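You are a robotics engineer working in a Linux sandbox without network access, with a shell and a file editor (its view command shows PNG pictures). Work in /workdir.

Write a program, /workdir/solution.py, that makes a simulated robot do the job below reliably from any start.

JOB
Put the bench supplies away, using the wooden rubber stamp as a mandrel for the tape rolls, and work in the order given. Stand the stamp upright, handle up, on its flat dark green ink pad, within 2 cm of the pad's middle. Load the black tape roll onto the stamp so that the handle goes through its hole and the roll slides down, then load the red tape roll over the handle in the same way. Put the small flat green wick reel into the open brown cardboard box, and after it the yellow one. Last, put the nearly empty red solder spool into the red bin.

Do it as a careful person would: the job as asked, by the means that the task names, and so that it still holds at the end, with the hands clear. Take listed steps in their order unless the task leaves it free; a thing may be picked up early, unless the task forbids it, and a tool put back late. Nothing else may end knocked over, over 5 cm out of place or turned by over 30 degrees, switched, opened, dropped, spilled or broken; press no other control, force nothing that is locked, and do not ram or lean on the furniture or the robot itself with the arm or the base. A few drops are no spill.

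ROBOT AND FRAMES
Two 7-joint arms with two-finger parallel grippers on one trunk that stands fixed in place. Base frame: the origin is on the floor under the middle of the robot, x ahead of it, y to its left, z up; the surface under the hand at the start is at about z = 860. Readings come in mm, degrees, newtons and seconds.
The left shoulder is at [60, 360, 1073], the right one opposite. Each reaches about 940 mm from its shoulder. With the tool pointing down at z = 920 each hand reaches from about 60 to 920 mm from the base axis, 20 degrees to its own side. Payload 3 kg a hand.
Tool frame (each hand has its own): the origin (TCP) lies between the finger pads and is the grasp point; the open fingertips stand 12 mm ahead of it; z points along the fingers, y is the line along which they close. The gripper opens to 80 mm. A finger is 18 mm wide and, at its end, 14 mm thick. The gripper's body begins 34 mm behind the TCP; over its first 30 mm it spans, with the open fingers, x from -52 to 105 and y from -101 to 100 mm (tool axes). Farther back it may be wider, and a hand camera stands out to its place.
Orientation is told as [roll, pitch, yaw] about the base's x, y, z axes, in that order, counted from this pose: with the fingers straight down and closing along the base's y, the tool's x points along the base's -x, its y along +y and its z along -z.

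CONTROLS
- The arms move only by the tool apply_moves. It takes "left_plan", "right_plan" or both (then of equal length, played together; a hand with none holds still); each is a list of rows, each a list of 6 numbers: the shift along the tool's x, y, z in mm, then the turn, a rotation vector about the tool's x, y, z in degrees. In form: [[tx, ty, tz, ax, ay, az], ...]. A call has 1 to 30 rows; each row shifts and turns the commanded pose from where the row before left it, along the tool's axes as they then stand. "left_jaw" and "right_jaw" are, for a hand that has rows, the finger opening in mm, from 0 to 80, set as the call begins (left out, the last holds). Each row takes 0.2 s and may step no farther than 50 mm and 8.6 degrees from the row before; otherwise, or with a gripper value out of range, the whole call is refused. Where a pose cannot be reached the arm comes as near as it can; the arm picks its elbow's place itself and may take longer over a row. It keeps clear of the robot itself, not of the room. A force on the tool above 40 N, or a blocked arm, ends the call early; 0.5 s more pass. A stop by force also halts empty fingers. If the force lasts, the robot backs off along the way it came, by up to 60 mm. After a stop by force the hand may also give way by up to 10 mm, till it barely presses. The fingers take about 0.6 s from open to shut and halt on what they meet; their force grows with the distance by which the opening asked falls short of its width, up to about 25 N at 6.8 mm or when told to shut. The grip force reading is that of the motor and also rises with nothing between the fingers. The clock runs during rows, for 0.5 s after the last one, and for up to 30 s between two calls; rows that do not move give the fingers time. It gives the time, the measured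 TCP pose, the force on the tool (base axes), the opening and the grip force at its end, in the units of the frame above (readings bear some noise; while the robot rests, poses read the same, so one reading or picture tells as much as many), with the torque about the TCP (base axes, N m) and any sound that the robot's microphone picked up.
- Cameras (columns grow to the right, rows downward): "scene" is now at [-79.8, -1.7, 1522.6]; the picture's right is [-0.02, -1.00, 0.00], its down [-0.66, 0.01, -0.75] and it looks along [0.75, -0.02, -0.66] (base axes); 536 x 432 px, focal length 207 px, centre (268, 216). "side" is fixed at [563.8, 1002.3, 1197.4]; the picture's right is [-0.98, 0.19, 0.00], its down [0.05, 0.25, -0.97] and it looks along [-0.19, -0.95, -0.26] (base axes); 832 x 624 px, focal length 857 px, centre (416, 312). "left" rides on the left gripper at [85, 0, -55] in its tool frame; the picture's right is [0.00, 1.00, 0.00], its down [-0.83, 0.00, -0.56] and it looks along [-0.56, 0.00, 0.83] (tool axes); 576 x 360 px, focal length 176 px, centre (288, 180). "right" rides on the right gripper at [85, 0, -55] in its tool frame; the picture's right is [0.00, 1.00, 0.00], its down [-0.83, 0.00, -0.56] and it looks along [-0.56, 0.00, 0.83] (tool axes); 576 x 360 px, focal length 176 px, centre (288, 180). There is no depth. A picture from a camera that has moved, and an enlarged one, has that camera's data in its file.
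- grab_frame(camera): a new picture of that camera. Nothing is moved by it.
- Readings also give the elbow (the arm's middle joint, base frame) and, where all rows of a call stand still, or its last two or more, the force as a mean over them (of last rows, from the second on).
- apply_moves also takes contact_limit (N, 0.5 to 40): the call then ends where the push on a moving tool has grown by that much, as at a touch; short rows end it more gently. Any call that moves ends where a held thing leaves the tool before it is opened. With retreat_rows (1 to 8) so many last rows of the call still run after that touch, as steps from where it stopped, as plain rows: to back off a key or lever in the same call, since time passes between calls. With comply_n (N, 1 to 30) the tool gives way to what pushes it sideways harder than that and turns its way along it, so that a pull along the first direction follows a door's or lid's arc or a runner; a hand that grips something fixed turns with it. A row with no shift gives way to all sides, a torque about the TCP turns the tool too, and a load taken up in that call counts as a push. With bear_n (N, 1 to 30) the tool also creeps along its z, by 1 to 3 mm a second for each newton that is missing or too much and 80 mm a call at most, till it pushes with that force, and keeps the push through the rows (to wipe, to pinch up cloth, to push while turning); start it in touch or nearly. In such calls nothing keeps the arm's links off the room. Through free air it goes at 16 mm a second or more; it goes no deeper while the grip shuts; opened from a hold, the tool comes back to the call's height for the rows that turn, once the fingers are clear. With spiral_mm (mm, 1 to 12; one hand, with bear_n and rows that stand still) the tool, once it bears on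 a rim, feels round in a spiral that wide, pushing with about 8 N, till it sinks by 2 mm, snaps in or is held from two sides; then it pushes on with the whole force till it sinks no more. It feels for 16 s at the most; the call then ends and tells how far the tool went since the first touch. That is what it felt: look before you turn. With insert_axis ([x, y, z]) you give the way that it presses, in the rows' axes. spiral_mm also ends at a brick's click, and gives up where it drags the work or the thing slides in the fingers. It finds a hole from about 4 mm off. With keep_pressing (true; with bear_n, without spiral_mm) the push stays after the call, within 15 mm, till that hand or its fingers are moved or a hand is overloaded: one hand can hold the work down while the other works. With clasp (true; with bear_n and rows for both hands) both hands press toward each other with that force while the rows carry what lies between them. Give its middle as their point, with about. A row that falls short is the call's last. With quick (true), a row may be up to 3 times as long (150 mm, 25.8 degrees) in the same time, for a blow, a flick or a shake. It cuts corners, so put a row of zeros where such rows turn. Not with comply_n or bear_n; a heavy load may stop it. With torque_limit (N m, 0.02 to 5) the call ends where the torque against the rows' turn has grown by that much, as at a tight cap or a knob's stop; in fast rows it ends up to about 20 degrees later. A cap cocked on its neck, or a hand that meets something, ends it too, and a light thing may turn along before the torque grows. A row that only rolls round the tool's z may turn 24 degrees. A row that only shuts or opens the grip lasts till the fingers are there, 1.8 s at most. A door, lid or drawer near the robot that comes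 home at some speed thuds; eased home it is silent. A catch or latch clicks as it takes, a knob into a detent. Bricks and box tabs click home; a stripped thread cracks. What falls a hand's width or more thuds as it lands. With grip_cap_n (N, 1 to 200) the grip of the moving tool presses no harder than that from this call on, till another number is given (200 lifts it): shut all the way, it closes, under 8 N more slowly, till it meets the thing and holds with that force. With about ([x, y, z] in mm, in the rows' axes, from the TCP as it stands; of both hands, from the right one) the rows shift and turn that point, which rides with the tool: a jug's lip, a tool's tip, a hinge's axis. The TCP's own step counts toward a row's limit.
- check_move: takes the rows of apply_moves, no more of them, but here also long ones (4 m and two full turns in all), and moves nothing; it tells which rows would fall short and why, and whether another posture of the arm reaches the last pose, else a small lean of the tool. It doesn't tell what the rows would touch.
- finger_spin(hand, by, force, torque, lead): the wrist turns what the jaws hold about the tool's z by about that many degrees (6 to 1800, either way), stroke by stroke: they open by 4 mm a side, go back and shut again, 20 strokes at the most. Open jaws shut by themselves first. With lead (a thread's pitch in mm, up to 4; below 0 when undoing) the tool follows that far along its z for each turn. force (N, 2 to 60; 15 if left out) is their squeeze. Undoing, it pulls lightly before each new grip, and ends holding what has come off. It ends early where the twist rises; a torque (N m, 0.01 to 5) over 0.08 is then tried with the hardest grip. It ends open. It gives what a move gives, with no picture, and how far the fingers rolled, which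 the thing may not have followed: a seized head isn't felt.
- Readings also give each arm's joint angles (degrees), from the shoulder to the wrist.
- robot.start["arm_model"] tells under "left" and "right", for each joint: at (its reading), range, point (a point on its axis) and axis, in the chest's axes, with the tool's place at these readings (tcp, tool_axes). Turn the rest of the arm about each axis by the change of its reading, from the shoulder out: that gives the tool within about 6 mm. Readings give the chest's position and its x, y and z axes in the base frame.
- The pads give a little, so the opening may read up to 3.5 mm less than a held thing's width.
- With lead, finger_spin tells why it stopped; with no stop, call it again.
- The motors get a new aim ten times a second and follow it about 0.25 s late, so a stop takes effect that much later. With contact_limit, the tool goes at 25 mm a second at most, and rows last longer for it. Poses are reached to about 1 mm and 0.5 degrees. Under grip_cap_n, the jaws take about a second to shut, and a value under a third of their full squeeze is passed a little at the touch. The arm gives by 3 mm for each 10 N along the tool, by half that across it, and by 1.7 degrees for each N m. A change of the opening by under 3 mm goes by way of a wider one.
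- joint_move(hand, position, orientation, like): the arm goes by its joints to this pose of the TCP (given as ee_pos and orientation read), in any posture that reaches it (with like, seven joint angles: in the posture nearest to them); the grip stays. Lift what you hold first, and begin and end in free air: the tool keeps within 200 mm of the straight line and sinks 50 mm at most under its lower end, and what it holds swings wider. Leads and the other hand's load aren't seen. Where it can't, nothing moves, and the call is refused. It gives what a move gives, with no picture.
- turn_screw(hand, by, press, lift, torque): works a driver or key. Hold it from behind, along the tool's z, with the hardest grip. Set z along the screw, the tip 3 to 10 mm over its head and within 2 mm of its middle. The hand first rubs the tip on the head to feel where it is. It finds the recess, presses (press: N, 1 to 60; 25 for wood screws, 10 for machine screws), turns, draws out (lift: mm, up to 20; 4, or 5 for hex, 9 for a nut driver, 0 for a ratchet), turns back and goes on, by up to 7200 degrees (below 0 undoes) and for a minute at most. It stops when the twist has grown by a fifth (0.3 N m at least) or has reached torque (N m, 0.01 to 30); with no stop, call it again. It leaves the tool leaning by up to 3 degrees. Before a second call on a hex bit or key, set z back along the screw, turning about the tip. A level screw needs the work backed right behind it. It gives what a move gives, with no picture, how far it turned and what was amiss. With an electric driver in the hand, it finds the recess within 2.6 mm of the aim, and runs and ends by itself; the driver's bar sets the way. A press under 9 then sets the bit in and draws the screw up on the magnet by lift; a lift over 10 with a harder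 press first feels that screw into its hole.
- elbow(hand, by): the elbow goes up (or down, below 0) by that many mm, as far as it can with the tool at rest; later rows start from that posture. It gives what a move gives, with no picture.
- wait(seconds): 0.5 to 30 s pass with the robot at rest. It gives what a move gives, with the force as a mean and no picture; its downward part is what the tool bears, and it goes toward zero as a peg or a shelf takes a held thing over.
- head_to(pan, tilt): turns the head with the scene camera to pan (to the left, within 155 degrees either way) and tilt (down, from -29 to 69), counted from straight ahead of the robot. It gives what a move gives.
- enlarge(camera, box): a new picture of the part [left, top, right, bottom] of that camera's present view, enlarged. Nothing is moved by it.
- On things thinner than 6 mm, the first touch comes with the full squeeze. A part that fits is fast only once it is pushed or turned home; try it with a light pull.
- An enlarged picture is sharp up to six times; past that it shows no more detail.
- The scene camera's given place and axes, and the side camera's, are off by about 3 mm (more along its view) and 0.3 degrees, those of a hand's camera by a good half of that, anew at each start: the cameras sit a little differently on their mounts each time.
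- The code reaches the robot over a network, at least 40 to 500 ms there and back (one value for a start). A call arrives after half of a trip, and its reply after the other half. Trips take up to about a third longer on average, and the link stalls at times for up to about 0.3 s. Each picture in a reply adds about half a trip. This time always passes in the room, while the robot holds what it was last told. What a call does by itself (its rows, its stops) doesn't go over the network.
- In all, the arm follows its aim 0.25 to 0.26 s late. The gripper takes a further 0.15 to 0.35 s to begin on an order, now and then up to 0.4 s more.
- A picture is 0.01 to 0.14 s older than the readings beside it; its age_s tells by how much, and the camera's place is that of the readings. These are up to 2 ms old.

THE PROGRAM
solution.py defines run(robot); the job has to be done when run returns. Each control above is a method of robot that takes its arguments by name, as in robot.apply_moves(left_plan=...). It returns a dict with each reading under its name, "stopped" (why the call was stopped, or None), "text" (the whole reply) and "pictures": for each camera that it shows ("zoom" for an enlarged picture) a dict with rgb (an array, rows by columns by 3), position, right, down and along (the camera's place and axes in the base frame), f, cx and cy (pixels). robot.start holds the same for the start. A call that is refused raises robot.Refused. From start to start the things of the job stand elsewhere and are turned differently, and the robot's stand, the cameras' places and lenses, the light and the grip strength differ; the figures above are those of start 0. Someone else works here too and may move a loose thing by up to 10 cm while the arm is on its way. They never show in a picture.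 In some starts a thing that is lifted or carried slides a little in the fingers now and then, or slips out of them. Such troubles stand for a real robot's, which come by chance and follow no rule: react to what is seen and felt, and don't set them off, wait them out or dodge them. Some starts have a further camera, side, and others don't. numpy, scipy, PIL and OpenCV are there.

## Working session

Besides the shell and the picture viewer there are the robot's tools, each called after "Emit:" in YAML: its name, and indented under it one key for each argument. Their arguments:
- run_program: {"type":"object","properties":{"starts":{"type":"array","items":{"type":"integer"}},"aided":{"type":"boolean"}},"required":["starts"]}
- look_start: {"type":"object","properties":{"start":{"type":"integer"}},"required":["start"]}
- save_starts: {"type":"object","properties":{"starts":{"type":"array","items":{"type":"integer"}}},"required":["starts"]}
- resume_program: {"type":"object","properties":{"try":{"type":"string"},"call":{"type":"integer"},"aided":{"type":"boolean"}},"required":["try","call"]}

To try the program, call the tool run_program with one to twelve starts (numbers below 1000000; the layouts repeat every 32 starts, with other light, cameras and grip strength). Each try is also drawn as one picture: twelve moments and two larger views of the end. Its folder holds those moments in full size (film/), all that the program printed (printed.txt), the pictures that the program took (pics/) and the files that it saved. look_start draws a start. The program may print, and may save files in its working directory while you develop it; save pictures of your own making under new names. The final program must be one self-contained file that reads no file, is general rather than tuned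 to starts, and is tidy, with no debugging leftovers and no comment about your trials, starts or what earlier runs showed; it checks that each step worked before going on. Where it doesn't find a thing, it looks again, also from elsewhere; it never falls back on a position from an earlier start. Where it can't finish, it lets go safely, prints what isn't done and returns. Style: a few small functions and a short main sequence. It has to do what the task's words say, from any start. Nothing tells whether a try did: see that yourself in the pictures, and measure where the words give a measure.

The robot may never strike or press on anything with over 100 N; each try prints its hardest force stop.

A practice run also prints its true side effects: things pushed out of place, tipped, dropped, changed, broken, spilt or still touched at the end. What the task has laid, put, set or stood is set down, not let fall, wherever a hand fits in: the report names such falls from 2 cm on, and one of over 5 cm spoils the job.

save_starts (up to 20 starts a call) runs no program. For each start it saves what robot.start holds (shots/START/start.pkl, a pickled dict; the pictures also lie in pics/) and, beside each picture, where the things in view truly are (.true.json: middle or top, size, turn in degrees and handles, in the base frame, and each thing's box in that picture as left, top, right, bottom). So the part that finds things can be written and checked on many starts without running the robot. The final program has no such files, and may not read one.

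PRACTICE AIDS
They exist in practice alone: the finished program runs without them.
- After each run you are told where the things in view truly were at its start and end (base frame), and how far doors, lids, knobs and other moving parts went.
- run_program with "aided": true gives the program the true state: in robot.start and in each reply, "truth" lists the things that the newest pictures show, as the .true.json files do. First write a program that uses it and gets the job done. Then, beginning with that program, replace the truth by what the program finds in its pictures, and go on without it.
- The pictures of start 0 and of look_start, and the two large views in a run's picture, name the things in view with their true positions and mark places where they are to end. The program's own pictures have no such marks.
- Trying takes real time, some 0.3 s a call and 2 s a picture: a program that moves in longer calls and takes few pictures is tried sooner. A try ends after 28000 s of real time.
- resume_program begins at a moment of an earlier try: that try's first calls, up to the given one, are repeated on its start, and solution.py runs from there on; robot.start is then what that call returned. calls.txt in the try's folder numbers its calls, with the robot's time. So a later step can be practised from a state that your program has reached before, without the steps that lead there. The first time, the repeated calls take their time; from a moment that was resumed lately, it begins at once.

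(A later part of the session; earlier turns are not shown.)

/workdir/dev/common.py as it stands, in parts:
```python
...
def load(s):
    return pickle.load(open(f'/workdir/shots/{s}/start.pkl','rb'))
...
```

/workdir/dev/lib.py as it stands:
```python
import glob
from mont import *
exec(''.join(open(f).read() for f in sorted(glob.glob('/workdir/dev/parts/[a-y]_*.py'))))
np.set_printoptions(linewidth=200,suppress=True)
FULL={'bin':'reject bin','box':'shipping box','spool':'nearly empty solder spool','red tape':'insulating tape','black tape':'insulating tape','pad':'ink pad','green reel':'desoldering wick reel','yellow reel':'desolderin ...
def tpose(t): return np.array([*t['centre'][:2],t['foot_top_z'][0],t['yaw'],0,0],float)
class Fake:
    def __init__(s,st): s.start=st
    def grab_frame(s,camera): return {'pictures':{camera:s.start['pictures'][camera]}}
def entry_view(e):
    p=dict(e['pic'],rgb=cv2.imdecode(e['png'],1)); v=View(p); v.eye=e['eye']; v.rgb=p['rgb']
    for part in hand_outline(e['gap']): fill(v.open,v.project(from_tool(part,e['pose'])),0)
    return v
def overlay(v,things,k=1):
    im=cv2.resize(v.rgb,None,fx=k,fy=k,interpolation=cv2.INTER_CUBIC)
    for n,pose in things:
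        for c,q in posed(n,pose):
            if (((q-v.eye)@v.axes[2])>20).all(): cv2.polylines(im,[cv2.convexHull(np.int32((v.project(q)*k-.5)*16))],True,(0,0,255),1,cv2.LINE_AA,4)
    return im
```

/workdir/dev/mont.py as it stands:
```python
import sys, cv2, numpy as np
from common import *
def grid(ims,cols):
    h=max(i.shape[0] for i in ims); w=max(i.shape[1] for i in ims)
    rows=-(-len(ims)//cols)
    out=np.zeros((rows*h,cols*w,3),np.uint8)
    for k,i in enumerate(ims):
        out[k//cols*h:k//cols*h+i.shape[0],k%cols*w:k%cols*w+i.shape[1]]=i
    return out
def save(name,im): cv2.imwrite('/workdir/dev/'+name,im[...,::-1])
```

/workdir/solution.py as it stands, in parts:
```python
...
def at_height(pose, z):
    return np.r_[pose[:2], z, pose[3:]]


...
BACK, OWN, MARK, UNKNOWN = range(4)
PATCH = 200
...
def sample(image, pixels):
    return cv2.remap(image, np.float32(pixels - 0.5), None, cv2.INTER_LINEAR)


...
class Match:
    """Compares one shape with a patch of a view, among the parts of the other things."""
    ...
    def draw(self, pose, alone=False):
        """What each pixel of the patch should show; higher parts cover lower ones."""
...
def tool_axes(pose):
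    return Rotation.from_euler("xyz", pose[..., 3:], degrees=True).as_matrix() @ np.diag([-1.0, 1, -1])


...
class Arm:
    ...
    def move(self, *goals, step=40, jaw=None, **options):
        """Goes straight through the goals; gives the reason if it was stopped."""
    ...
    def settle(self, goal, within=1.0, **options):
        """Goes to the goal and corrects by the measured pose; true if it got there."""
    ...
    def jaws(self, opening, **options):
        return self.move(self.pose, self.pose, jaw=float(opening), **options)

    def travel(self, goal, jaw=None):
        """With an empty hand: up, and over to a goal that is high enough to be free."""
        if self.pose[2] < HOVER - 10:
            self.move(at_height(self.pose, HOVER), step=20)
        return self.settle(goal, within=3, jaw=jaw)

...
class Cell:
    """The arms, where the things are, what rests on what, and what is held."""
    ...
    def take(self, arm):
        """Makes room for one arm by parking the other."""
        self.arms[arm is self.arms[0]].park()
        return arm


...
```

```bash
cd /workdir/runs/007_start19; grep -v '^$' printed.txt | grep -v 'best_pose\|search' | cut -c1-170 | sed -n '1,110p'
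```

```text
   0.0  > survey ['panel', 'bin', 'box', 'spool', 'red tape', 'black tape', 'pad', 'green reel', 'yellow reel', 'stamp']
   2.0    move l [ 430.  480. 1170.    0.    0.    0.] err [-0.9  1.5  0.5 -0.2 -0.1 -0.1] gap 80.1 F [0.1, -0.3, -0.9] {'jaw': 80} 
   3.4    move r [ 520. -380. 1170.    0.    0.    0.] err [0.4 0.9 0.8 0.1 0.1 0. ] gap 79.9 F [0.1, -0.2, -0.1] {'jaw': 80} 
   3.4    look #0 right mount [0.8 0.1 1.3] n=1
   3.4    notice panel False q 0.42 
   6.5    move r [ 520. -120. 1170.    0.    0.    0.] err [-1.  -1.9 -0.9  0.   0.   0. ] gap 79.9 F [0.0, -0.7, 0.5] {'jaw': 80} 
   6.5    look #1 right mount [1.  0.5 1.1] n=2
   6.5    notice panel True q 0.84 [ 772.  -628.5  860.     0.     0.     0. ] 
   6.5    notice bin True q 0.93 [ 630.2 -436.8  860.   109.5    0.     0. ] ERR [ 0.2 -1.8  0.5] truetilt 0
   6.5    notice box True q 0.92 [ 544.8 -177.5  860.   175.     0.     0. ] ERR [-0.2  0.5  0. ] truetilt 0
   6.5    notice spool True q 0.81 [ 583.2 -272.   860.     0.     0.     0. ] ERR [-0.8  0.   0.1] truetilt 0
   6.5    notice red tape True q 0.84 [633.8 341.8 860.    0.    0.    0. ] ERR [1.8 1.8 0.5] truetilt 0
   6.5    notice black tape True q 0.80 [472.8 300.  860.    0.    0.    0. ] ERR [0.8 1.  0.5] truetilt 0
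   6.5    notice pad True q 0.77 [691.  169.5 860.   60.    0.    0. ] ERR [2.  1.5 0.2] truetilt 0
   6.5    notice green reel True q 0.66 [ 660.5 -109.8  860.     0.     0.     0. ] ERR [0.5 0.2 0.5] truetilt 0
   6.5    notice yellow reel True q 0.82 [459.2 149.5 860.    0.    0.    0. ] ERR [0.2 1.5 0.5] truetilt 0
   6.5    notice stamp True q 0.79 [630.   44.2 860.   47.    0.    0. ] ERR [1.  1.2 0. ] truetilt 0
   6.5  survey RESULT missing []
   6.5  > do_step [Step(thing='stamp', target='pad', rise=10.5, slack=8)]
  12.3    move r [ 430. -480. 1170.    0.    0.    0.] err [-0.5  0.5  0.5  0.2  0.   0. ] gap 79.9 F [0.8, 0.8, -0.2] {'jaw': 80} 
  12.3    > pick [Step(thing='stamp', target='pad', rise=10.5, slack=8)]
  16.4      move l [ 630.    44.2 1000.     0.    12.     1. ] err [ 1.6 -0.  -2.6  0.5  0.3  0.1] gap 49.9 F [-0.3, 0.5, -0.4] {'jaw': 50} 
  17.1      move l [ 630.    44.2 1000.     0.    12.     1. ] err [ 0.1  0.1 -0.2 -0.2 -0.1 -0.1] gap 49.9 F [-0.6, 0.2, -0.1] {'jaw': 50} 
  17.1      look #2 left mount None n=0
  17.1      notice stamp True q 0.90 [628.2  42.2 860.   51.    0.    0. ] ERR [-0.8 -0.8  0. ] truetilt 0
  17.1      look #3 left mount None n=0
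  17.1      notice stamp True q 0.90 [628.   42.8 860.   50.    0.    0. ] ERR [-1.  -0.2  0. ] truetilt 0
  19.8      move l [ 628.    42.8 1000.     0.   -12.     0.8] err [-0.6 -0.5  0.3 -0.3  0.   0.4] gap 49.9 F [-0.1, 0.2, 0.3] {'jaw': None} 
  20.8      move l [628.   42.8 945.    0.  -12.    0.8] err [-0.1 -0.2 -0.5  0.2  0.1 -0.2] gap 49.9 F [-0.8, 0.2, -0.2] {} 
  20.8      look #4 left mount None n=0
  20.8      notice stamp True q 0.87 [629.5  42.8 860.   45.5   0.    0. ] ERR [ 0.5 -0.2  0. ] truetilt 0
  23.8      move l [629.5  42.8 890.2   0.  -12.    0.8] err [ 0.   0.2  0.2  0.2 -0.3 -0.2] gap 49.9 F [0.0, 0.2, 0.5] {'step': 5, 'contact_limit': 6} 
  23.8      look #5 left mount None n=0
  23.8      notice stamp True q 0.85 [631.5  42.5 860.   42.    0.    0. ] ERR [ 2.5 -0.5  0. ] truetilt 0
  28.0      move l [629.5  43.  890.4   0.2 -12.3   0.6] err [0.  0.1 0.  0.  0.  0. ] gap 11.1 F [-0.4, -1.5, -0.3] {'jaw': 0.0, 'grip_cap_n': 15} 
  28.0    pick RESULT True [Step(thing='stamp', target='pad', rise=10.5, slack=8)]
  28.0    > deliver [Step(thing='stamp', target='pad', rise=10.5, slack=8)]
  30.2      move l [629.5  43.1 989.4   0.2 -12.3   0.6] err [ 0.  -0.1 -0.   0.   0.   0. ] gap 11.0 F [0.8, -0.1, 0.0] {'step': 15} 
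  32.1      move l [724.6 200.5 989.4   0.  -12.3  43. ] err [ 0.3  0.9 -0.  -0.1  0.5  0.2] gap 11.0 F [0.7, -0.2, -0.6] {'step': 30} 
  32.1      look #6 left mount None n=0
  32.1      notice_held stamp True q 0.86 off [-2.  -1.  30.1] pitch -12.3 ERR [7.7 5.3 0.3] truetilt 1
  32.1      notice pad True q 0.95 [687.5 167.  860.   62.5   0.    0. ] ERR [-1.5 -1.   0.2] truetilt 0
  34.7      move l [679.2 168.3 989.4   0.  -12.3  -2.1] err [ 0.2 -0.3 -1.1  0.3 -0.1  0.2] gap 11.0 F [0.4, 0.2, 0.4] {'step': 30} 
  34.7      look #7 left mount None n=0
  34.7      notice_held stamp True q 0.86 off [-2.2 -1.2 30.1] pitch -12.3 ERR [ 9.9 -1.4  0.3] truetilt 2
  34.7      notice pad True q 0.91 [688.  168.  860.   63.5   0.    0. ] ERR [-1.   0.   0.2] truetilt 0
  34.7      > set_down []
  35.8        move l [679.  168.5 988.3   0.  -12.3  -1.9] err [-0.8  0.3 -0.1 -0.2 -0.1 -0.4] gap 11.0 F [-0.4, -0.1, -0.7] {} 
  36.6        move l [679.  168.5 988.3   0.  -12.3  -1.9] err [ 0.9 -0.   0.6  0.3 -0.2  0.4] gap 11.0 F [0.7, 0.4, 0.0] {} 
  37.3        move l [679.  168.5 988.3   0.  -12.3  -1.9] err [-0.6 -0.  -0.6 -0.2  0.3 -0. ] gap 11.0 F [0.7, 0.6, -0.6] {} 
  38.1        move l [679.  168.5 988.3   0.  -12.3  -1.9] err [ 0.  -0.3  0.1 -0.2 -0.1 -0. ] gap 11.0 F [0.8, -0.1, -0.4] {} 
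  42.8        move l [679.  168.5 906.5   0.  -12.3  -1.9] err [ 0.8 -0.3  0.7  0.3 -0.2 -0.1] gap 11.0 F [0.3, 0.1, 0.0] {'step': 4, 'contact_limit': 3} 
  43.6        move l [679.  168.5 906.5   0.  -12.3  -1.9] err [ 0.1  0.4 -0.2 -0.1  0.3 -0. ] gap 11.0 F [0.1, 0.2, -0.5] {'step': 4, 'contact_limit': 3} 
  45.9        move l [679.  168.5 887.5   0.  -12.3  -1.9] err [ 0.   0.6 12.2  0.   0.2 -0.1] gap 11.0 F [-0.6, -0.2, 0.2] {'step': 1, 'contact_limit': 2} STOP stopped i
  47.2        move l [679.  169.1 899.7   0.  -12.1  -2. ] err [0. 0. 0. 0. 0. 0.] gap 50.3 F [-0.1, 0.0, 0.2] {'jaw': 50.0} 
  47.2      set_down RESULT True []
  47.2    deliver RESULT True [Step(thing='stamp', target='pad', rise=10.5, slack=8)]
  47.2    > in_place [Step(thing='stamp', target='pad', rise=10.5, slack=8)]
  49.0      move l [ 679.   169.1 1000.     0.   -12.1   -2. ] err [-0.2 -0.6  0.4  0.   0.   0. ] gap 50.3 F [1.0, 0.6, 0.5] {'step': 20} 
  49.8      move l [ 679.   169.1 1000.     0.   -12.1   -2. ] err [-0.2  0.7 -0.6  0.   0.   0. ] gap 50.3 F [-0.8, 0.6, 0.4] {'jaw': None} 
  49.8      look #8 left mount None n=0
  49.8      notice stamp True q 0.90 [678.2 169.3 870.5  47.4   0.    0. ] ERR [ 0.2 -0.7  0.5] truetilt 0
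  49.8      notice pad True q 0.61 [689.  168.  860.   60.5   0.    0. ] ERR [0.  0.  0.2] truetilt 0
  49.8    in_place RESULT False [Step(thing='stamp', target='pad', rise=10.5, slack=8)]
  49.8    > pick [Step(thing='stamp', target='pad', rise=10.5, slack=8)]
  51.6      move l [ 678.2  169.3 1000.     0.   -12.    -2.1] err [-0.4 -1.   0.6  0.  -0.1  0.1] gap 50.3 F [-0.7, 0.0, 0.2] {'jaw': 50} 
  51.6      look #9 left mount None n=0
  51.6      notice stamp True q 0.90 [678.2 169.3 870.5  47.4   0.    0. ] ERR [ 0.2 -0.7  0.5] truetilt 0
  53.0      move l [ 678.2  169.3 1000.     0.   -12.    -2.1] err [-0.4  0.5 -0.6  0.  -0.1  0.1] gap 50.3 F [-0.3, -0.2, -0.3] {'jaw': None} 
  53.9      move l [678.2 169.3 955.5   0.  -12.   -2.1] err [ 0.8 -0.7 -0.5  0.  -0.1 -0.4] gap 50.3 F [0.5, 0.0, 1.0] {} 
  54.7      move l [678.2 169.3 955.5   0.  -12.   -2.1] err [-0.1  0.6  0.9  0.  -0.2  0.2] gap 50.3 F [1.0, 0.9, 0.5] {} 
  55.4      move l [678.2 169.3 955.5   0.  -12.   -2.1] err [-0.3  0.4 -0.3  0.   0.4 -0.4] gap 50.3 F [-0.5, 0.3, 0.5] {} 
  55.4      look #10 left mount None n=0
  55.4      notice stamp True q 0.88 [677.7 169.3 870.5  49.4   0.    0. ] ERR [-0.3 -0.7  0.5] truetilt 0
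  58.6      move l [677.7 169.3 900.7   0.  -12.   -2.1] err [ 0.6  0.7 -0.1  0.  -0.2  0.2] gap 50.3 F [0.8, -0.3, 0.2] {'step': 5, 'contact_limit': 6} 
  58.6      look #11 left mount None n=0
  58.6      notice stamp True q 0.85 [681.2 168.8 870.5  38.4   0.    0. ] ERR [ 3.2 -1.2  0.5] truetilt 0
  58.6      look #12 left mount None n=0
  58.6      notice stamp True q 0.85 [680.7 169.3 870.5  41.4   0.    0. ] ERR [ 2.7 -0.7  0.5] truetilt 0
  63.1      move l [678.3 170.  900.6   0.  -12.2  -1.9] err [-0.2 -0.4  0.4  0.   0.   0. ] gap 11.6 F [0.3, 1.4, -0.1] {'jaw': 0.0, 'grip_cap_n': 15} 
  63.1    pick RESULT True [Step(thing='stamp', target='pad', rise=10.5, slack=8)]
  63.1    > deliver [Step(thing='stamp', target='pad', rise=10.5, slack=8)]
  65.0      move l [678.1 169.6 989.5   0.  -12.2  -1.9] err [ 0.7  0.3 -0.1 -0.1  0.  -0.1] gap 11.6 F [-0.5, 0.1, -1.1] {'step': 15} 
  67.0      move l [724.4 199.8 989.5   0.  -12.2  43. ] err [-0.8 -0.4  0.9  0.4 -0.2 -0.1] gap 11.6 F [0.2, 0.4, 0.0] {'step': 30} 
  67.0      look #13 left mount None n=0
  67.0      notice_held stamp True q 0.83 off [-3.6 -1.3 30.4] pitch -12.2 ERR [8.6 6.4 0.5] truetilt 1
  67.0      notice pad True q 0.95 [687.8 167.  860.   61.5   0.    0. ] ERR [-1.2 -1.   0.2] truetilt 0
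  69.2      move l [677.9 168.6 990.4   0.  -12.2  -2.1] err [ 0.2 -0.2 -0.8 -0.1 -0.4  0.4] gap 11.6 F [-0.9, 0.2, -0.5] {'step': 30} 
  69.2      look #14 left mount None n=0
  69.2      notice_held stamp True q 0.85 off [-3.3 -0.8 30.4] pitch -12.2 ERR [10.7 -1.7  0.7] truetilt 1
  69.2      notice pad True q 0.91 [688.8 168.  860.   61.5   0.    0. ] ERR [-0.2  0.   0.2] truetilt 0
  69.2      > set_down []
  70.4        move l [678.1 168.  989.6   0.  -12.2  -1.7] err [ 0.4  0.3  0.2 -0.2  0.1 -0.4] gap 11.6 F [0.1, 0.4, 0.4] {} 
  75.2        move l [678.1 168.  906.5   0.  -12.2  -1.7] err [-1.4 -0.1 -0.3 -0.1  0.2  0.1] gap 11.6 F [0.8, -0.4, -0.9] {'step': 4, 'contact_limit': 3} 
  75.9        move l [678.1 168.  906.5   0.  -12.2  -1.7] err [-0.4 -0.3 -0.6 -0.2  0.2  0.2] gap 11.6 F [0.1, -0.2, 0.0] {'step': 4, 'contact_limit': 3} 
  78.0        move l [678.1 168.  887.5   0.  -12.2  -1.7] err [ 0.2 -0.1 12.4 -0.2  0.2  0.1] gap 11.6 F [0.4, -0.5, -0.8] {'step': 1, 'contact_limit': 2} STOP stopped i
  79.6        move l [678.3 167.9 899.9  -0.2 -12.   -1.6] err [-0.1  0.  -0.1  0.5  0.  -0.1] gap 50.5 F [0.1, 0.0, -1.3] {'jaw': 50.0} 
  79.6      set_down RESULT True []
  79.6    deliver RESULT True [Step(thing='stamp', target='pad', rise=10.5, slack=8)]
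  79.6    > in_place [Step(thing='stamp', target='pad', rise=10.5, slack=8)]
  81.3      move l [ 678.2  167.9 1000.     0.3  -12.    -1.7] err [ 0.   1.   0.8  0.  -0.1  0. ] gap 50.5 F [0.2, 0.8, -0.5] {'step': 20} 
  82.1      move l [ 678.2  167.9 1000.     0.3  -12.    -1.7] err [-0.3 -0.5 -0.1  0.  -0.2  0. ] gap 50.5 F [-0.3, -0.3, 0.3] {'jaw': None} 
  82.1      look #15 left mount None n=0
  82.1      notice stamp True q 0.90 [677.9 167.8 870.5  49.2   0.    0. ] ERR [-0.1 -0.2  0.5] truetilt 0
  82.1      notice pad True q 0.60 [688.8 167.5 860.   60.5   0.    0. ] ERR [-0.2 -0.5  0.2] truetilt 0
  82.1    in_place RESULT False [Step(thing='stamp', target='pad', rise=10.5, slack=8)]
  82.1    > pick [Step(thing='stamp', target='pad', rise=10.5, slack=8)]
  83.9      move l [ 677.9  167.8 1000.     0.   -12.    -2.3] err [ 0.  -0.3  0.  -0.2 -0.2  0.2] gap 50.5 F [0.2, 0.1, -0.3] {'jaw': 50} 
  83.9      look #16 left mount None n=0
  83.9      notice stamp True q 0.90 [678.4 167.3 870.5  49.2   0.    0. ] ERR [ 0.4 -0.7  0.5] truetilt 0
```

```bash
cd /workdir/dev; cat > t1.py <<'E'
from lib import *
L=pickle.load(open('../runs/007_start9/log.pkl','rb'))
M=pickle.load(open('../runs/007_start19/log.pkl','rb'))
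ims=[]
for e in (L[4],L[7],L[14],L[15],L[20],M[7]):
    v=entry_view(e)
    t=[t for t in e['truth'] if t['name']=='rubber stamp']
    im=overlay(v,[('stamp',tpose(t[0]))] if t and e is not L[20] else [],k=2)
    ims.append(im[200:720,276:876])
    print(e['pose'].round(1),e['gap'],t and (t[0]['centre'],t[0]['yaw'],t[0]['foot_top_z']))
save('m1.png',grid(ims,3))
E
python t1.py
```

```text
[548.2  79.2 889.    0.   -0.2 -15.1] 49.9 ([545.0, 81.0, 890.0], -131.0, [860.0, 920.0])
[547.  262.1 948.4  -0.1  -0.1  -1.5] 11.3 ([544.0, 262.0, 949.0], -118.0, [919.0, 979.0])
[547.3 262.1 948.7  -0.1   0.2  -1.5] 11.3 ([544.0, 262.0, 949.0], -118.0, [919.0, 979.0])
[547.1 261.8 999.6   0.    0.1  -1.3] 50.4 ([545.0, 281.0, 1000.0], -118.0, [970.0, 1030.0])
[ 521.9  380.3 1170.4    0.1    0.1    0. ] 80.1 ([519.0, 414.0, 1170.0], -117.0, [1140.0, 1201.0])
[679.4 168.  988.3   0.3 -12.4  -1.9] 11.0 ([678.0, 168.0, 989.0], -129.0, [958.0, 1020.0])
```

View /workdir/dev/m1.png

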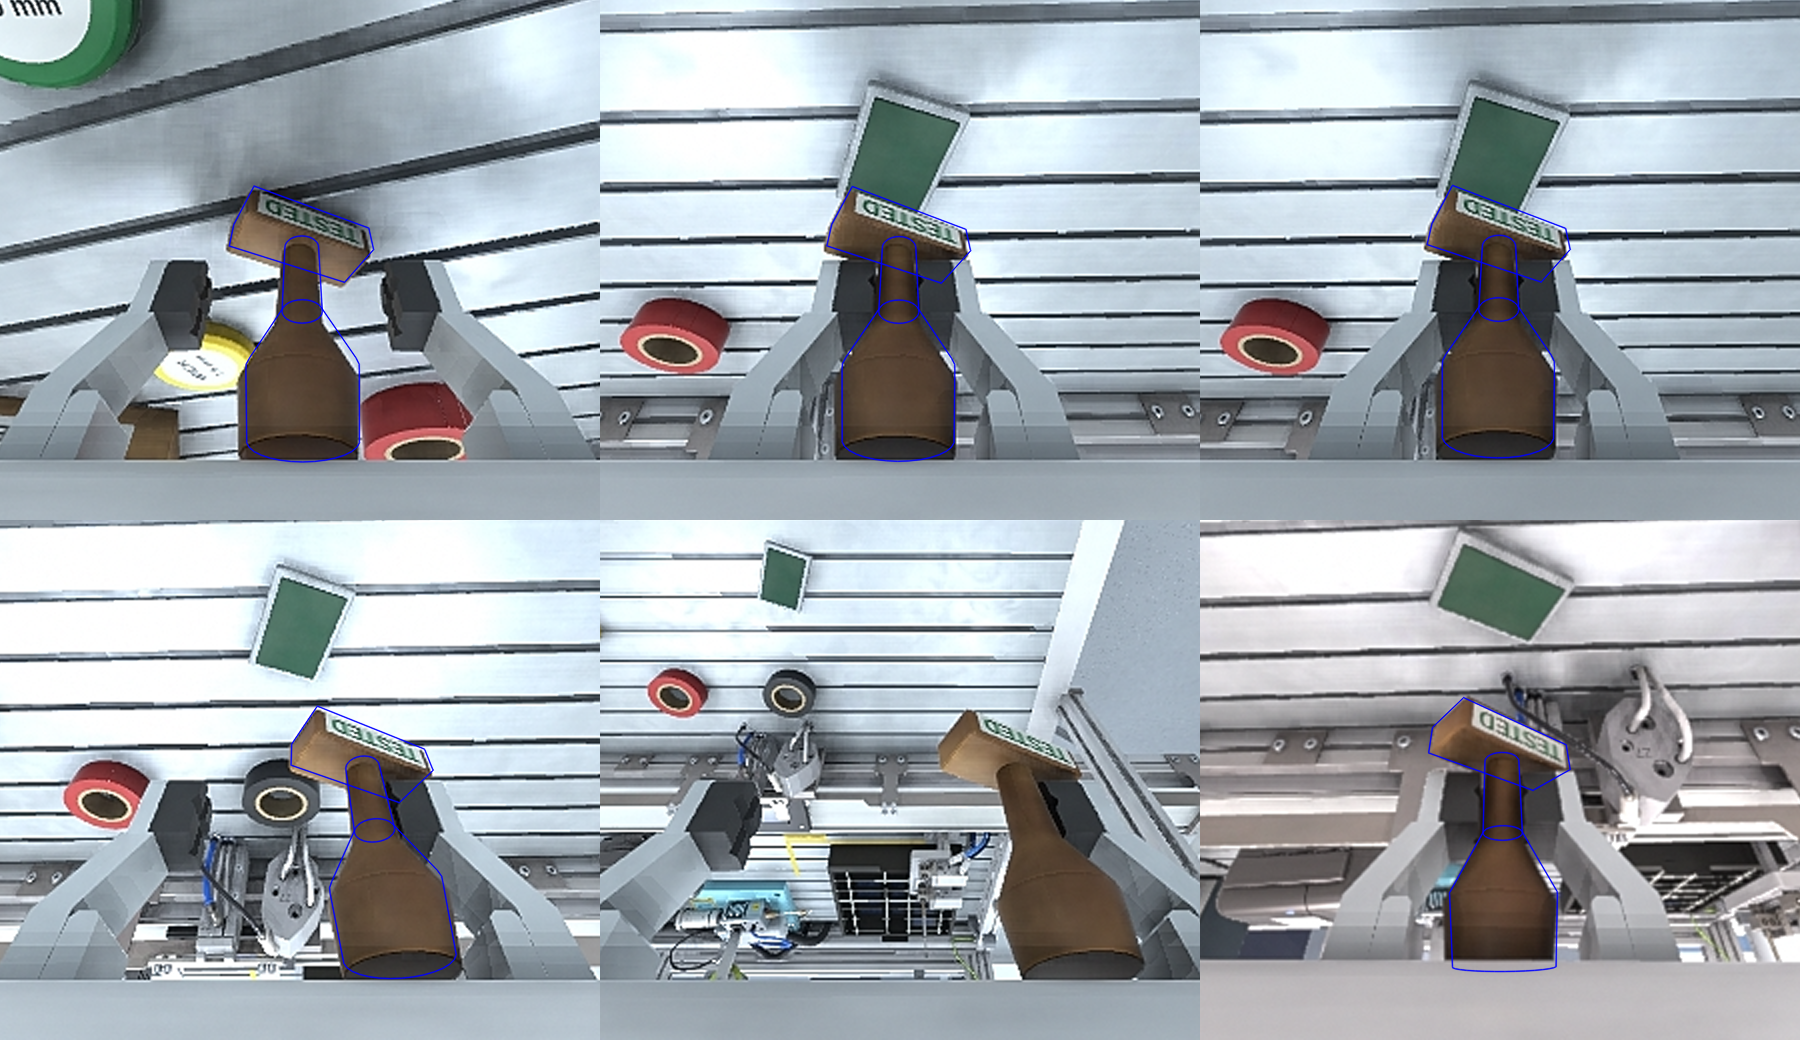

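```bash
cd /workdir/dev; cat > stress.py <<'E'

def run(robot):
    np.set_printoptions(linewidth=200, suppress=True)
    cell = Cell(robot)
    def truth(arm):
        r = robot.grab_frame(camera=arm.name)
        t = [t for t in r["truth"] if t["name"] == "rubber stamp"][0]
        return np.array([*t["centre"][:2], t["foot_top_z"][0], t["yaw"], 0, t.get("tilt", 0)], float)
    t = [t for t in robot.start["truth"] if t["name"] == "rubber stamp"][0]
    s = np.array([*t["centre"][:2], 860, t["yaw"], 0, 0.])
    arm = cell.take(cell.arms[int(s[1] < 0)])
    for h, force, rel in CONF:
        yaw = (s[3] - rel + 90) % 180 - 90
        arm.travel(np.r_[s[:2], 960, 0, 0, yaw], jaw=50)
        s = truth(arm)
        arm.settle(np.r_[s[:2], 940, 0, 0, yaw]); s = truth(arm)
        yaw = (s[3] - rel + 90) % 180 - 90
        out = []
        for k in range(N):
            g = np.r_[s[:2], 860 + h, 0, 0, yaw]
            arm.settle(g, step=10)
            arm.jaws(0, grip_cap_n=force); gap = arm.gap
            arm.move(at_height(g, g[2] + 20), at_height(g, g[2] + 3), step=10)
            arm.move(at_height(g, g[2] - 10), step=1, contact_limit=2)
            dz = arm.pose[2] - g[2]
            arm.jaws(50)
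            n = truth(arm)
            d = tool_axes(arm.pose).T @ (n - s)[:3]
            out.append(f"[{gap:.1f} dz{dz:.1f} d{d[0]:.0f},{d[1]:.0f},{d[2]:.0f} t{n[5]:.0f}]")
            for j in range(4):
                if abs((tool_axes(arm.pose).T @ (n[:3] - arm.pose[:3]))[1]) < 6: break
                arm.jaws(0, grip_cap_n=force); arm.jaws(50); n = truth(arm)
                out.append(f"RE{(tool_axes(arm.pose).T @ (n[:3] - arm.pose[:3]))[1]:.0f}")
            s = n
            if s[5] > 20: print("FELL", h, force, rel, *out); return
        print(h, force, rel, "relnow", round((s[3] - arm.pose[5]) % 180), *out)
    print("\n" * 3000)
N = 8
CONF = [(29, 15, 62), (29, 15, 0), (29, 15, 90), (29, 6, 62), (27.5, 15, 62), (32, 15, 62), (50, 15, 62)]
E
cat parts/[a-y]_*.py stress.py > ../solution.py
```

```text
(no output)
```

Emit:
run_program:
  starts: [9,0]
  aided: true

```text
start 9: the program ran to its end; ended at 558 s after 408 calls; force stops 0; side effects: none; picture: runs/008_start9/film.png
truly, at the start (base frame, mm): rubber stamp middle [545.0, 81.0, 890.0], turned -131.0 degrees; ink pad middle [554.0, 262.0, 865.0], turned -20.0 degrees; insulating tape middle [698.0, 245.0, 869.0], turned 35.0 degrees; insulating tape middle [697.0, 106.0, 869.0], turned -113.0 degrees; desoldering wick reel middle [461.0, 46.0, 864.0], turned 76.0 degrees; shipping box middle [675.0, -91.0, 880.0], turned -116.0 degrees; desoldering wick reel middle [607.0, 21.0, 864.0], turned -171.0 degrees; nearly empty solder spool middle [492.0, -319.0, 881.0], turned 7.0 degrees; reject bin middle [603.0, -427.0, 877.0], turned 161.0 degrees; hold-down bar middle [808.0, 191.0, 944.0], slid to -0.1 (shut 0.0, open 14.0); belt switch middle [775.0, -345.0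, 924.0], turned to 50.0 degrees (shut 0.0, open 100.0); stopper switch middle [775.0, -400.0, 924.0], turned to 0.0 degrees (shut 0.0, open 90.0); solar panel middle [872.0, 193.0, 918.0], turned -90.0 degrees; soldering pallet middle [872.0, 193.0, 914.0], turned -90.0 degrees; clamp switch middle [775.0, -455.0, 924.0], turned to 0.0 degrees (shut 0.0, open 90.0); reset button middle [775.0, -510.0, 917.0], slid to -0.0 (shut 0.0, open 4.0)
truly, at the end (base frame, mm): rubber stamp middle [548.0, 71.0, 890.0], turned -126.0 degrees; ink pad middle [554.0, 262.0, 865.0], turned -20.0 degrees; insulating tape middle [698.0, 245.0, 869.0], turned 35.0 degrees; insulating tape middle [697.0, 106.0, 869.0], turned -113.0 degrees; desoldering wick reel middle [461.0, 46.0, 864.0], turned 76.0 degrees; shipping box middle [675.0, -91.0, 880.0], turned -116.0 degrees; desoldering wick reel middle [607.0, 21.0, 864.0], turned -171.0 degrees; nearly empty solder spool middle [492.0, -319.0, 881.0], turned 7.0 degrees; reject bin middle [603.0, -427.0, 877.0], turned 161.0 degrees; hold-down bar middle [808.0, 191.0, 944.0], slid to -0.1 (shut 0.0, open 14.0); soldering pallet middle [872.0, 193.0, 914.0], turned -90.0 degrees; solar panel middle [872.0, 193.0, 918.0], turned -90.0 degrees; clamp switch middle [775.0, -455.0, 924.0], turned to 0.0 degrees (shut 0.0, open 90.0); reset button middle [775.0, -510.0, 917.0], slid to -0.0 (shut 0.0, open 4.0); stopper switch middle [775.0, -400.0, 924.0], turned to 0.0 degrees (shut 0.0, open 90.0); main switch middle [775.0, -565.0, 923.0], turned to 90.0 degrees (shut 0.0, open 90.0)
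truly, parts that move: hold-down bar slides from 0 (shut) to 14 (open) mm: -0.1 at the start, -0.1 to -0.1 on the way, -0.1 at the end; belt switch turns from 0 (shut) to 100 (open) degrees: 50 at the start, 50 to 50 on the way, 50 at the end; stopper switch turns from 0 (shut) to 90 (open) degrees: 0 at the start, 0 to 0 on the way, 0 at the end; clamp switch turns from 0 (shut) to 90 (open) degrees: 0 at the start, 0 to 0 on the way, 0 at the end; reset button slides from 0 (shut) to 4 (open) mm: -0 at the start, -0 to -0 on the way, -0 at the end; main switch turns from 0 (shut) to 90 (open) degrees: 90 at the start, 90 to 90 on the way, 90 at the end

start 0: the program ran to its end; ended at 609 s after 429 calls; force stops 0; side effects: none; picture: runs/008_start0/film.png
truly, at the start (base frame, mm): rubber stamp middle [493.0, 160.0, 890.0], turned 42.0 degrees; ink pad middle [664.0, 125.0, 865.0], turned -131.0 degrees; insulating tape middle [463.0, 448.0, 869.0], turned -30.0 degrees; insulating tape middle [663.0, 340.0, 869.0], turned 86.0 degrees; desoldering wick reel middle [613.0, -29.0, 864.0], turned -27.0 degrees; shipping box middle [490.0, -91.0, 880.0], turned 67.0 degrees; desoldering wick reel middle [538.0, 70.0, 864.0], turned -177.0 degrees; nearly empty solder spool middle [522.0, -288.0, 881.0], turned 32.0 degrees; reject bin middle [636.0, -392.0, 877.0], turned 173.0 degrees; hold-down bar middle [808.0, 241.0, 944.0], slid to -0.1 (shut 0.0, open 14.0); solar panel middle [872.0, 243.0, 918.0], turned -90.0 degrees; soldering pallet middle [872.0, 243.0, 914.0], turned -90.0 degrees; belt switch middle [775.0, -295.0, 924.0], turned to 50.0 degrees (shut 0.0, open 100.0); stopper switch middle [775.0, -350.0, 924.0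], turned to 0.0 degrees (shut 0.0, open 90.0); clamp switch middle [775.0, -405.0, 924.0], turned to 0.0 degrees (shut 0.0, open 90.0)
truly, at the end (base frame, mm): rubber stamp middle [502.0, 151.0, 890.0], turned 42.0 degrees; ink pad middle [664.0, 125.0, 865.0], turned -131.0 degrees; insulating tape middle [463.0, 448.0, 869.0], turned -30.0 degrees; insulating tape middle [663.0, 340.0, 869.0], turned 86.0 degrees; desoldering wick reel middle [613.0, -29.0, 864.0], turned -27.0 degrees; shipping box middle [490.0, -91.0, 880.0], turned 67.0 degrees; desoldering wick reel middle [538.0, 70.0, 864.0], turned -177.0 degrees; nearly empty solder spool middle [522.0, -288.0, 881.0], turned 32.0 degrees; reject bin middle [636.0, -392.0, 877.0], turned 173.0 degrees; hold-down bar middle [808.0, 241.0, 944.0], slid to -0.1 (shut 0.0, open 14.0); soldering pallet middle [872.0, 243.0, 914.0], turned -90.0 degrees; main switch middle [775.0, -515.0, 923.0], turned to 90.0 degrees (shut 0.0, open 90.0); emergency stop button middle [775.0, -580.0, 939.0], slid to 0.0 (shut 0.0, open 8.0); reset button middle [775.0, -460.0, 917.0], slid to -0.0 (shut 0.0, open 4.0); clamp switch middle [775.0, -405.0, 924.0], turned to 0.0 degrees (shut 0.0, open 90.0); stopper switch middle [775.0, -350.0, 924.0], turned to 0.0 degrees (shut 0.0, open 90.0)
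truly, parts that move: hold-down bar slides from 0 (shut) to 14 (open) mm: -0.1 at the start, -0.1 to -0.1 on the way, -0.1 at the end; belt switch turns from 0 (shut) to 100 (open) degrees: 50 at the start, 50 to 50 on the way, 50 at the end; stopper switch turns from 0 (shut) to 90 (open) degrees: 0 at the start, 0 to 0 on the way, 0 at the end; clamp switch turns from 0 (shut) to 90 (open) degrees: 0 at the start, 0 to 0 on the way, 0 at the end; main switch turns from 0 (shut) to 90 (open) degrees: 90 at the start, 90 to 90 on the way, 90 at the end; emergency stop button slides from 0 (shut) to 8 (open) mm: 0 at the start, 0 to 0 on the way, 0 at the end; spares cupboard door turns from 0 (shut) to 110 (open) degrees: 0 at the start, 0 to 0 on the way, 0 at the end; reset button slides from 0 (shut) to 4 (open) mm: -0 at the start, -0 to -0 on the way, -0 at the end
```

```bash
cd /workdir/runs; grep -hv '^$' 008_start9/printed.txt 008_start0/printed.txt
```

```text
29 15 62 relnow 65 [11.2 dz0.2 d-0,-1,0 t0] [11.2 dz0.0 d-1,0,0 t0] [11.3 dz0.0 d1,-0,-0 t0] [11.2 dz0.2 d-0,-1,0 t0] [10.9 dz0.1 d-1,0,0 t0] [11.2 dz0.0 d0,0,0 t0] [11.3 dz0.7 d-2,20,0 t0] RE-19 RE0 [11.3 dz-0.2 d2,-0,0 t0]
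29 15 0 relnow 0 [11.4 dz0.6 d1,0,0 t0] [11.2 dz-0.4 d-1,1,-0 t0] [11.5 dz0.3 d1,0,-0 t0] [11.1 dz-0.1 d-1,-0,0 t0] [11.4 dz0.1 d1,1,-0 t0] [11.1 dz0.0 d1,-1,-0 t0] [11.6 dz0.0 d-1,1,0 t0] [11.2 dz0.2 d0,0,0 t0]
29 15 90 relnow 90 [11.7 dz0.1 d0,0,0 t0] [11.4 dz0.2 d0,0,0 t0] [11.6 dz0.3 d1,1,0 t0] [11.1 dz0.5 d-1,-0,-0 t0] [11.6 dz0.4 d-1,-1,0 t0] [11.1 dz-0.4 d1,1,-0 t0] [11.4 dz0.2 d-2,0,0 t0] [11.5 dz0.3 d-1,-0,0 t0]
29 6 62 relnow 62 [11.3 dz0.2 d0,1,0 t0] [11.3 dz-0.6 d-0,-1,0 t0] [11.6 dz0.4 d0,0,0 t0] [11.2 dz-0.7 d-1,0,0 t0] [11.5 dz0.5 d0,1,-0 t0] [11.5 dz0.4 d-0,-1,0 t0] [11.7 dz0.1 d0,0,0 t0] [11.3 dz-0.2 d-0,-1,0 t0]
27.5 15 62 relnow 62 [11.1 dz-0.5 d0,0,0 t0] [11.3 dz0.0 d-1,0,-0 t0] [11.1 dz-0.2 d1,-0,-0 t0] [11.2 dz-0.2 d1,-0,0 t0] [10.9 dz0.0 d-0,-1,0 t0] [11.3 dz0.0 d-1,-1,0 t0] [11.0 dz-0.2 d-1,-1,0 t0] [11.3 dz0.1 d0,0,0 t0]
32 15 62 relnow 63 [11.2 dz-2.8 d-2,0,0 t0] [11.3 dz-2.4 d0,0,0 t0] [11.3 dz-2.1 d1,20,0 t1] RE19 RE-0 [11.0 dz-2.5 d-1,0,-0 t0] [11.4 dz-2.7 d-1,-1,0 t0] [11.1 dz-2.6 d0,0,0 t0] [11.1 dz-2.7 d0,0,0 t0] [11.3 dz-2.7 d1,-0,-0 t0]
50 15 62 relnow 63 [24.7 dz0.7 d0,0,0 t0] [24.5 dz-0.2 d1,-0,-0 t0] [24.6 dz-0.3 d0,0,0 t0] [24.6 dz0.1 d0,0,0 t0] [24.4 dz7.7 d0,0,0 t0] [24.6 dz-0.9 d1,-0,0 t0] [24.6 dz0.5 d-0,-1,0 t0] [24.6 dz0.6 d1,-0,-0 t0]
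29 15 62 relnow 64 [11.3 dz0.3 d-1,0,0 t0] [11.2 dz1.0 d1,-20,-0 t2] RE19 RE-19 RE0 [11.1 dz0.3 d0,0,0 t0] [11.2 dz-0.2 d1,-0,-0 t0] [11.2 dz-0.1 d-0,-1,-0 t0] [11.2 dz-0.3 d0,0,0 t0] [11.2 dz-0.4 d-1,-1,-0 t0] [11.3 dz-0.2 d0,0,0 t0]
29 15 0 relnow 0 [11.5 dz-0.2 d1,1,0 t0] [11.1 dz-0.2 d1,-1,-0 t0] [11.6 dz-0.1 d-1,-1,-0 t0] [11.3 dz0.0 d-1,0,-0 t0] [11.1 dz0.1 d-1,0,-0 t0] [11.3 dz0.2 d0,0,0 t0] [11.3 dz0.2 d1,-1,0 t0] [11.4 dz0.7 d0,20,1 t5] RE-0
29 15 90 relnow 85 [11.5 dz0.1 d0,0,0 t0] [11.4 dz0.2 d-2,1,0 t0] [11.1 dz0.2 d0,0,0 t0] [10.9 dz0.9 d-1,18,0 t2] RE-19 RE-19 RE-19 RE-0 [11.4 dz0.7 d-2,19,-0 t0] RE0 [11.0 dz0.7 d-2,-18,-0 t0] RE-0 [11.2 dz-0.3 d-1,1,0 t0] [11.2 dz-0.3 d-1,1,0 t0]
29 6 62 relnow 62 [11.2 dz-0.8 d-1,0,0 t0] [11.3 dz0.3 d0,0,0 t0] [11.4 dz0.3 d-1,-1,-0 t0] [11.3 dz-0.4 d1,1,0 t0] [11.3 dz0.0 d1,-0,-0 t0] [11.6 dz0.2 d-0,-1,0 t0] [11.4 dz0.0 d-0,-1,0 t0] [11.3 dz0.2 d-1,-1,0 t0]
27.5 15 62 relnow 63 [11.1 dz-0.5 d0,0,0 t0] [11.3 dz0.4 d1,1,0 t0] [11.3 dz0.3 d-1,0,-0 t0] [11.1 dz0.4 d-0,-1,-0 t0] [11.2 dz0.2 d0,0,0 t0] [11.5 dz0.2 d0,0,0 t0] [11.2 dz0.4 d0,0,0 t0] [10.9 dz-0.2 d0,0,0 t0]
32 15 62 relnow 64 [11.3 dz-2.5 d0,0,0 t0] [11.3 dz-2.7 d0,1,-0 t0] [11.2 dz-2.7 d0,0,0 t0] [11.3 dz-2.6 d0,0,0 t0] [11.3 dz-2.7 d1,-0,0 t0] [11.3 dz-2.0 d-1,-19,0 t1] RE-19 RE20 RE-1 [11.2 dz-2.8 d0,1,0 t0] [11.5 dz-2.2 d-1,20,0 t1] RE-19 RE-1
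50 15 62 relnow 62 [24.5 dz0.4 d0,0,0 t0] [24.6 dz0.6 d-1,0,0 t0] [24.8 dz-0.1 d1,-0,0 t0] [25.0 dz0.0 d-1,0,-0 t0] [24.7 dz0.1 d-0,-1,0 t0] [24.8 dz0.2 d0,0,0 t0] [24.8 dz0.3 d1,-0,0 t0] [24.8 dz0.3 d0,0,0 t0]
```

```bash
cd /workdir/dev; sed -i 's/^N = 8/N = 20/; s/^CONF = .*/CONF = [(27.5, 15, 62), (27.5, 8, 90), (29.5, 8, 90), (27.5, 8, 20)]/' stress.py; cat parts/[a-y]_*.py stress.py > ../solution.py
cat > t1.py <<'E'
from lib import *
L=pickle.load(open('../runs/007_start9/log.pkl','rb'))
M=pickle.load(open('../runs/007_start19/log.pkl','rb'))
K=pickle.load(open('../runs/007_start2/log.pkl','rb'))
ims=[];cs=[]
for e in (L[0],L[2],L[3],L[7],M[2],M[7],K[2],K[3],K[5]):
    v=entry_view(e)
    t=[t for t in e['truth'] if t['name']=='rubber stamp']
    p=tpose(t[0]); m=Match(v,'stamp',p,[],10)
    g=m.corner+(np.dstack(np.mgrid[:PATCH,:PATCH][::-1])+.5)/m.scale
    ims.append(sample(v.rgb,g)); cs.append(np.uint8(np.dstack([m.seen*255,m.seen*255,(m.draw(p)==OWN)*255])))
save('m1.png',grid(ims+cs,9))
E
python t1.py
```

```text
(no output)
```

View /workdir/dev/m1.png

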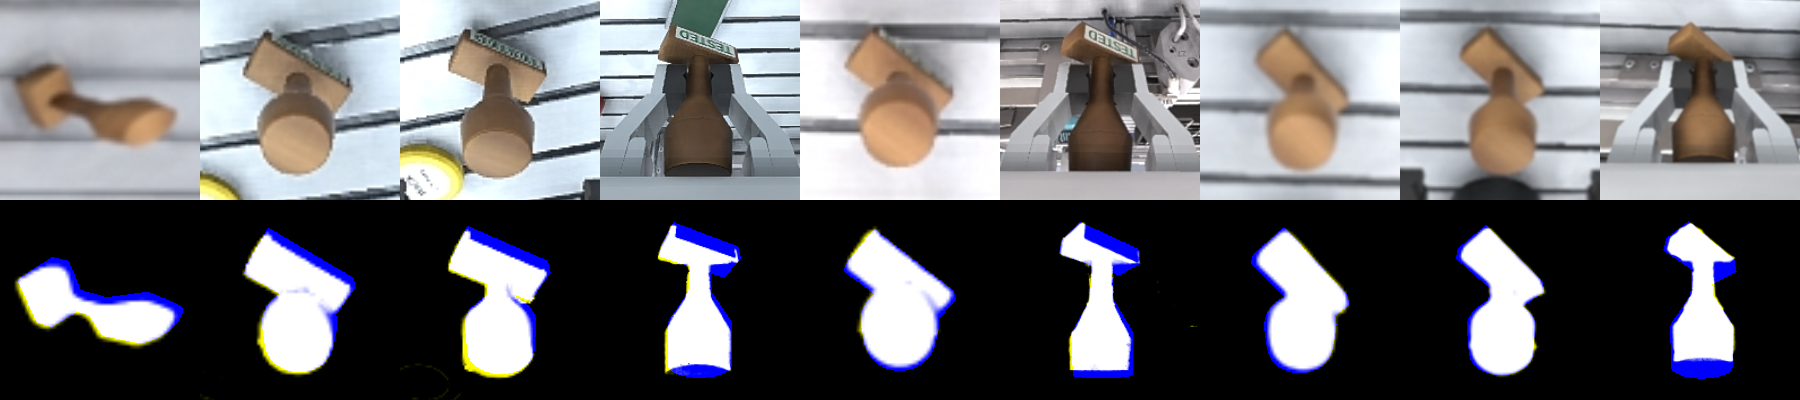

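Emit:
run_program:
  starts: [0]
  aided: true

```text
start 0: the program ran to its end; ended at 805 s after 516 calls; force stops 0; side effects: none; picture: runs/009_start0/film.png
truly, at the start (base frame, mm): rubber stamp middle [493.0, 160.0, 890.0], turned 42.0 degrees; ink pad middle [664.0, 125.0, 865.0], turned -131.0 degrees; insulating tape middle [463.0, 448.0, 869.0], turned -30.0 degrees; insulating tape middle [663.0, 340.0, 869.0], turned 86.0 degrees; desoldering wick reel middle [613.0, -29.0, 864.0], turned -27.0 degrees; shipping box middle [490.0, -91.0, 880.0], turned 67.0 degrees; desoldering wick reel middle [538.0, 70.0, 864.0], turned -177.0 degrees; nearly empty solder spool middle [522.0, -288.0, 881.0], turned 32.0 degrees; reject bin middle [636.0, -392.0, 877.0], turned 173.0 degrees; hold-down bar middle [808.0, 241.0, 944.0], slid to -0.1 (shut 0.0, open 14.0); solar panel middle [872.0, 243.0, 918.0], turned -90.0 degrees; soldering pallet middle [872.0, 243.0, 914.0], turned -90.0 degrees; belt switch middle [775.0, -295.0, 924.0], turned to 50.0 degrees (shut 0.0, open 100.0); stopper switch middle [775.0, -350.0, 924.0], turned to 0.0 degrees (shut 0.0, open 90.0); clamp switch middle [775.0, -405.0, 924.0], turned to 0.0 degrees (shut 0.0, open 90.0)
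truly, at the end (base frame, mm): rubber stamp middle [501.0, 149.0, 890.0], turned 53.0 degrees; ink pad middle [664.0, 125.0, 865.0], turned -131.0 degrees; insulating tape middle [463.0, 448.0, 869.0], turned -30.0 degrees; insulating tape middle [663.0, 340.0, 869.0], turned 86.0 degrees; desoldering wick reel middle [613.0, -29.0, 864.0], turned -27.0 degrees; shipping box middle [490.0, -91.0, 880.0], turned 67.0 degrees; desoldering wick reel middle [538.0, 70.0, 864.0], turned -177.0 degrees; nearly empty solder spool middle [522.0, -288.0, 881.0], turned 32.0 degrees; reject bin middle [636.0, -392.0, 877.0], turned 173.0 degrees; hold-down bar middle [808.0, 241.0, 944.0], slid to -0.1 (shut 0.0, open 14.0); soldering pallet middle [872.0, 243.0, 914.0], turned -90.0 degrees; main switch middle [775.0, -515.0, 923.0], turned to 90.0 degrees (shut 0.0, open 90.0); emergency stop button middle [775.0, -580.0, 939.0], slid to 0.0 (shut 0.0, open 8.0); clamp switch middle [775.0, -405.0, 924.0], turned to 0.0 degrees (shut 0.0, open 90.0); spares cupboard door middle [460.0, 256.0, 463.0], turned to 0.0 degrees (shut 0.0, open 110.0); stopper switch middle [775.0, -350.0, 924.0], turned to 0.0 degrees (shut 0.0, open 90.0)
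truly, parts that move: hold-down bar slides from 0 (shut) to 14 (open) mm: -0.1 at the start, -0.1 to -0.1 on the way, -0.1 at the end; belt switch turns from 0 (shut) to 100 (open) degrees: 50 at the start, 50 to 50 on the way, 50 at the end; stopper switch turns from 0 (shut) to 90 (open) degrees: 0 at the start, 0 to 0 on the way, 0 at the end; clamp switch turns from 0 (shut) to 90 (open) degrees: 0 at the start, 0 to 0 on the way, 0 at the end; main switch turns from 0 (shut) to 90 (open) degrees: 90 at the start, 90 to 90 on the way, 90 at the end; emergency stop button slides from 0 (shut) to 8 (open) mm: 0 at the start, 0 to 0 on the way, 0 at the end; spares cupboard door turns from 0 (shut) to 110 (open) degrees: 0 at the start, 0 to 0 on the way, 0 at the end
```

```bash
cd /workdir/runs; grep -hv '^$' 009_start0/printed.txt | python -c "
import sys,re
for l in sys.stdin:
    c=re.findall(r'\[(\S+) dz(\S+) d(\S+?),(\S+?),',l)
    print(l[:24],len(c),'cling',sum(abs(float(x[3]))>5 for x in c),'RE',l.count('RE'),'dz',min(float(x[1]) for x in c),max(float(x[1]) for x in c))
"
```

```text
27.5 15 62 relnow 63 [11 20 cling 0 RE 0 dz -0.3 1.9
27.5 8 90 relnow 87 [11. 20 cling 0 RE 0 dz -0.6 1.9
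29.5 8 90 relnow 98 [11. 20 cling 1 RE 1 dz -0.4 0.1
27.5 8 20 relnow 25 [11. 20 cling 1 RE 1 dz -0.2 2.3
```

```bash
cd /workdir/runs; grep -hv '^$' 009_start0/printed.txt | sed -n '1p;4p'; sed -n 1,12p 009_start0/calls.txt | cut -c1-200
```

```text
27.5 15 62 relnow 63 [11.1 dz0.1 d-1,0,0 t0] [11.2 dz0.1 d-0,-1,-0 t0] [11.1 dz0.1 d1,1,-0 t0] [11.1 dz0.1 d-0,-1,-0 t0] [11.0 dz0.3 d0,0,0 t0] [11.3 dz-0.1 d0,0,0 t0] [11.5 dz0.1 d1,-0,-0 t0] [11.5 dz0.2 d0,0,0 t0] [11.2 dz0.0 d-0,-1,0 t0] [11.2 dz1.9 d-0,-1,0 t0] [11.1 dz-0.3 d-1,0,-0 t0] [10.9 dz-0.1 d-1,0,0 t0] [11.0 dz-0.3 d0,0,0 t0] [11.3 dz-0.1 d0,0,0 t0] [11.3 dz0.2 d-1,-1,-0 t0] [11.2 dz0.4 d0,0,0 t0] [11.4 dz0.2 d-0,-1,-0 t0] [11.1 dz0.2 d-1,0,-0 t0] [11.1 dz0.2 d-1,0,0 t0] [11.0 dz0.2 d0,0,0 t0]
27.5 8 20 relnow 25 [11.0 dz-0.1 d0,0,0 t0] [11.2 dz-0.2 d0,0,0 t0] [11.2 dz0.0 d-1,-0,0 t0] [11.2 dz-0.2 d-1,-0,-0 t0] [11.3 dz0.2 d1,-0,0 t0] [11.2 dz1.7 d0,0,0 t0] [11.3 dz2.3 d-2,-13,3 t25] RE-0 [11.3 dz0.2 d0,0,0 t0] [11.5 dz0.5 d-2,-1,0 t0] [11.0 dz-0.2 d-0,1,-0 t0] [11.1 dz-0.2 d0,0,0 t0] [11.4 dz0.0 d-1,-0,-0 t0] [11.3 dz0.1 d1,0,0 t0] [11.2 dz0.1 d0,0,0 t0] [11.1 dz0.2 d0,0,0 t0] [11.3 dz0.5 d0,0,0 t0] [11.2 dz0.1 d0,0,0 t0] [11.4 dz0.3 d0,-1,0 t0] [11.4 dz0.2 d0,0,0 t0] [11.4 dz0.3 d1,0,-0 t0]
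1 2.3 s apply_moves
2 3.9 s apply_moves
3 4.0 s grab_frame
4 5.0 s apply_moves
5 5.8 s apply_moves
6 6.7 s apply_moves
7 6.8 s grab_frame
8 8.7 s apply_moves
9 11.4 s apply_moves
10 13.1 s apply_moves
11 14.8 s apply_moves
12 16.2 s apply_moves
```

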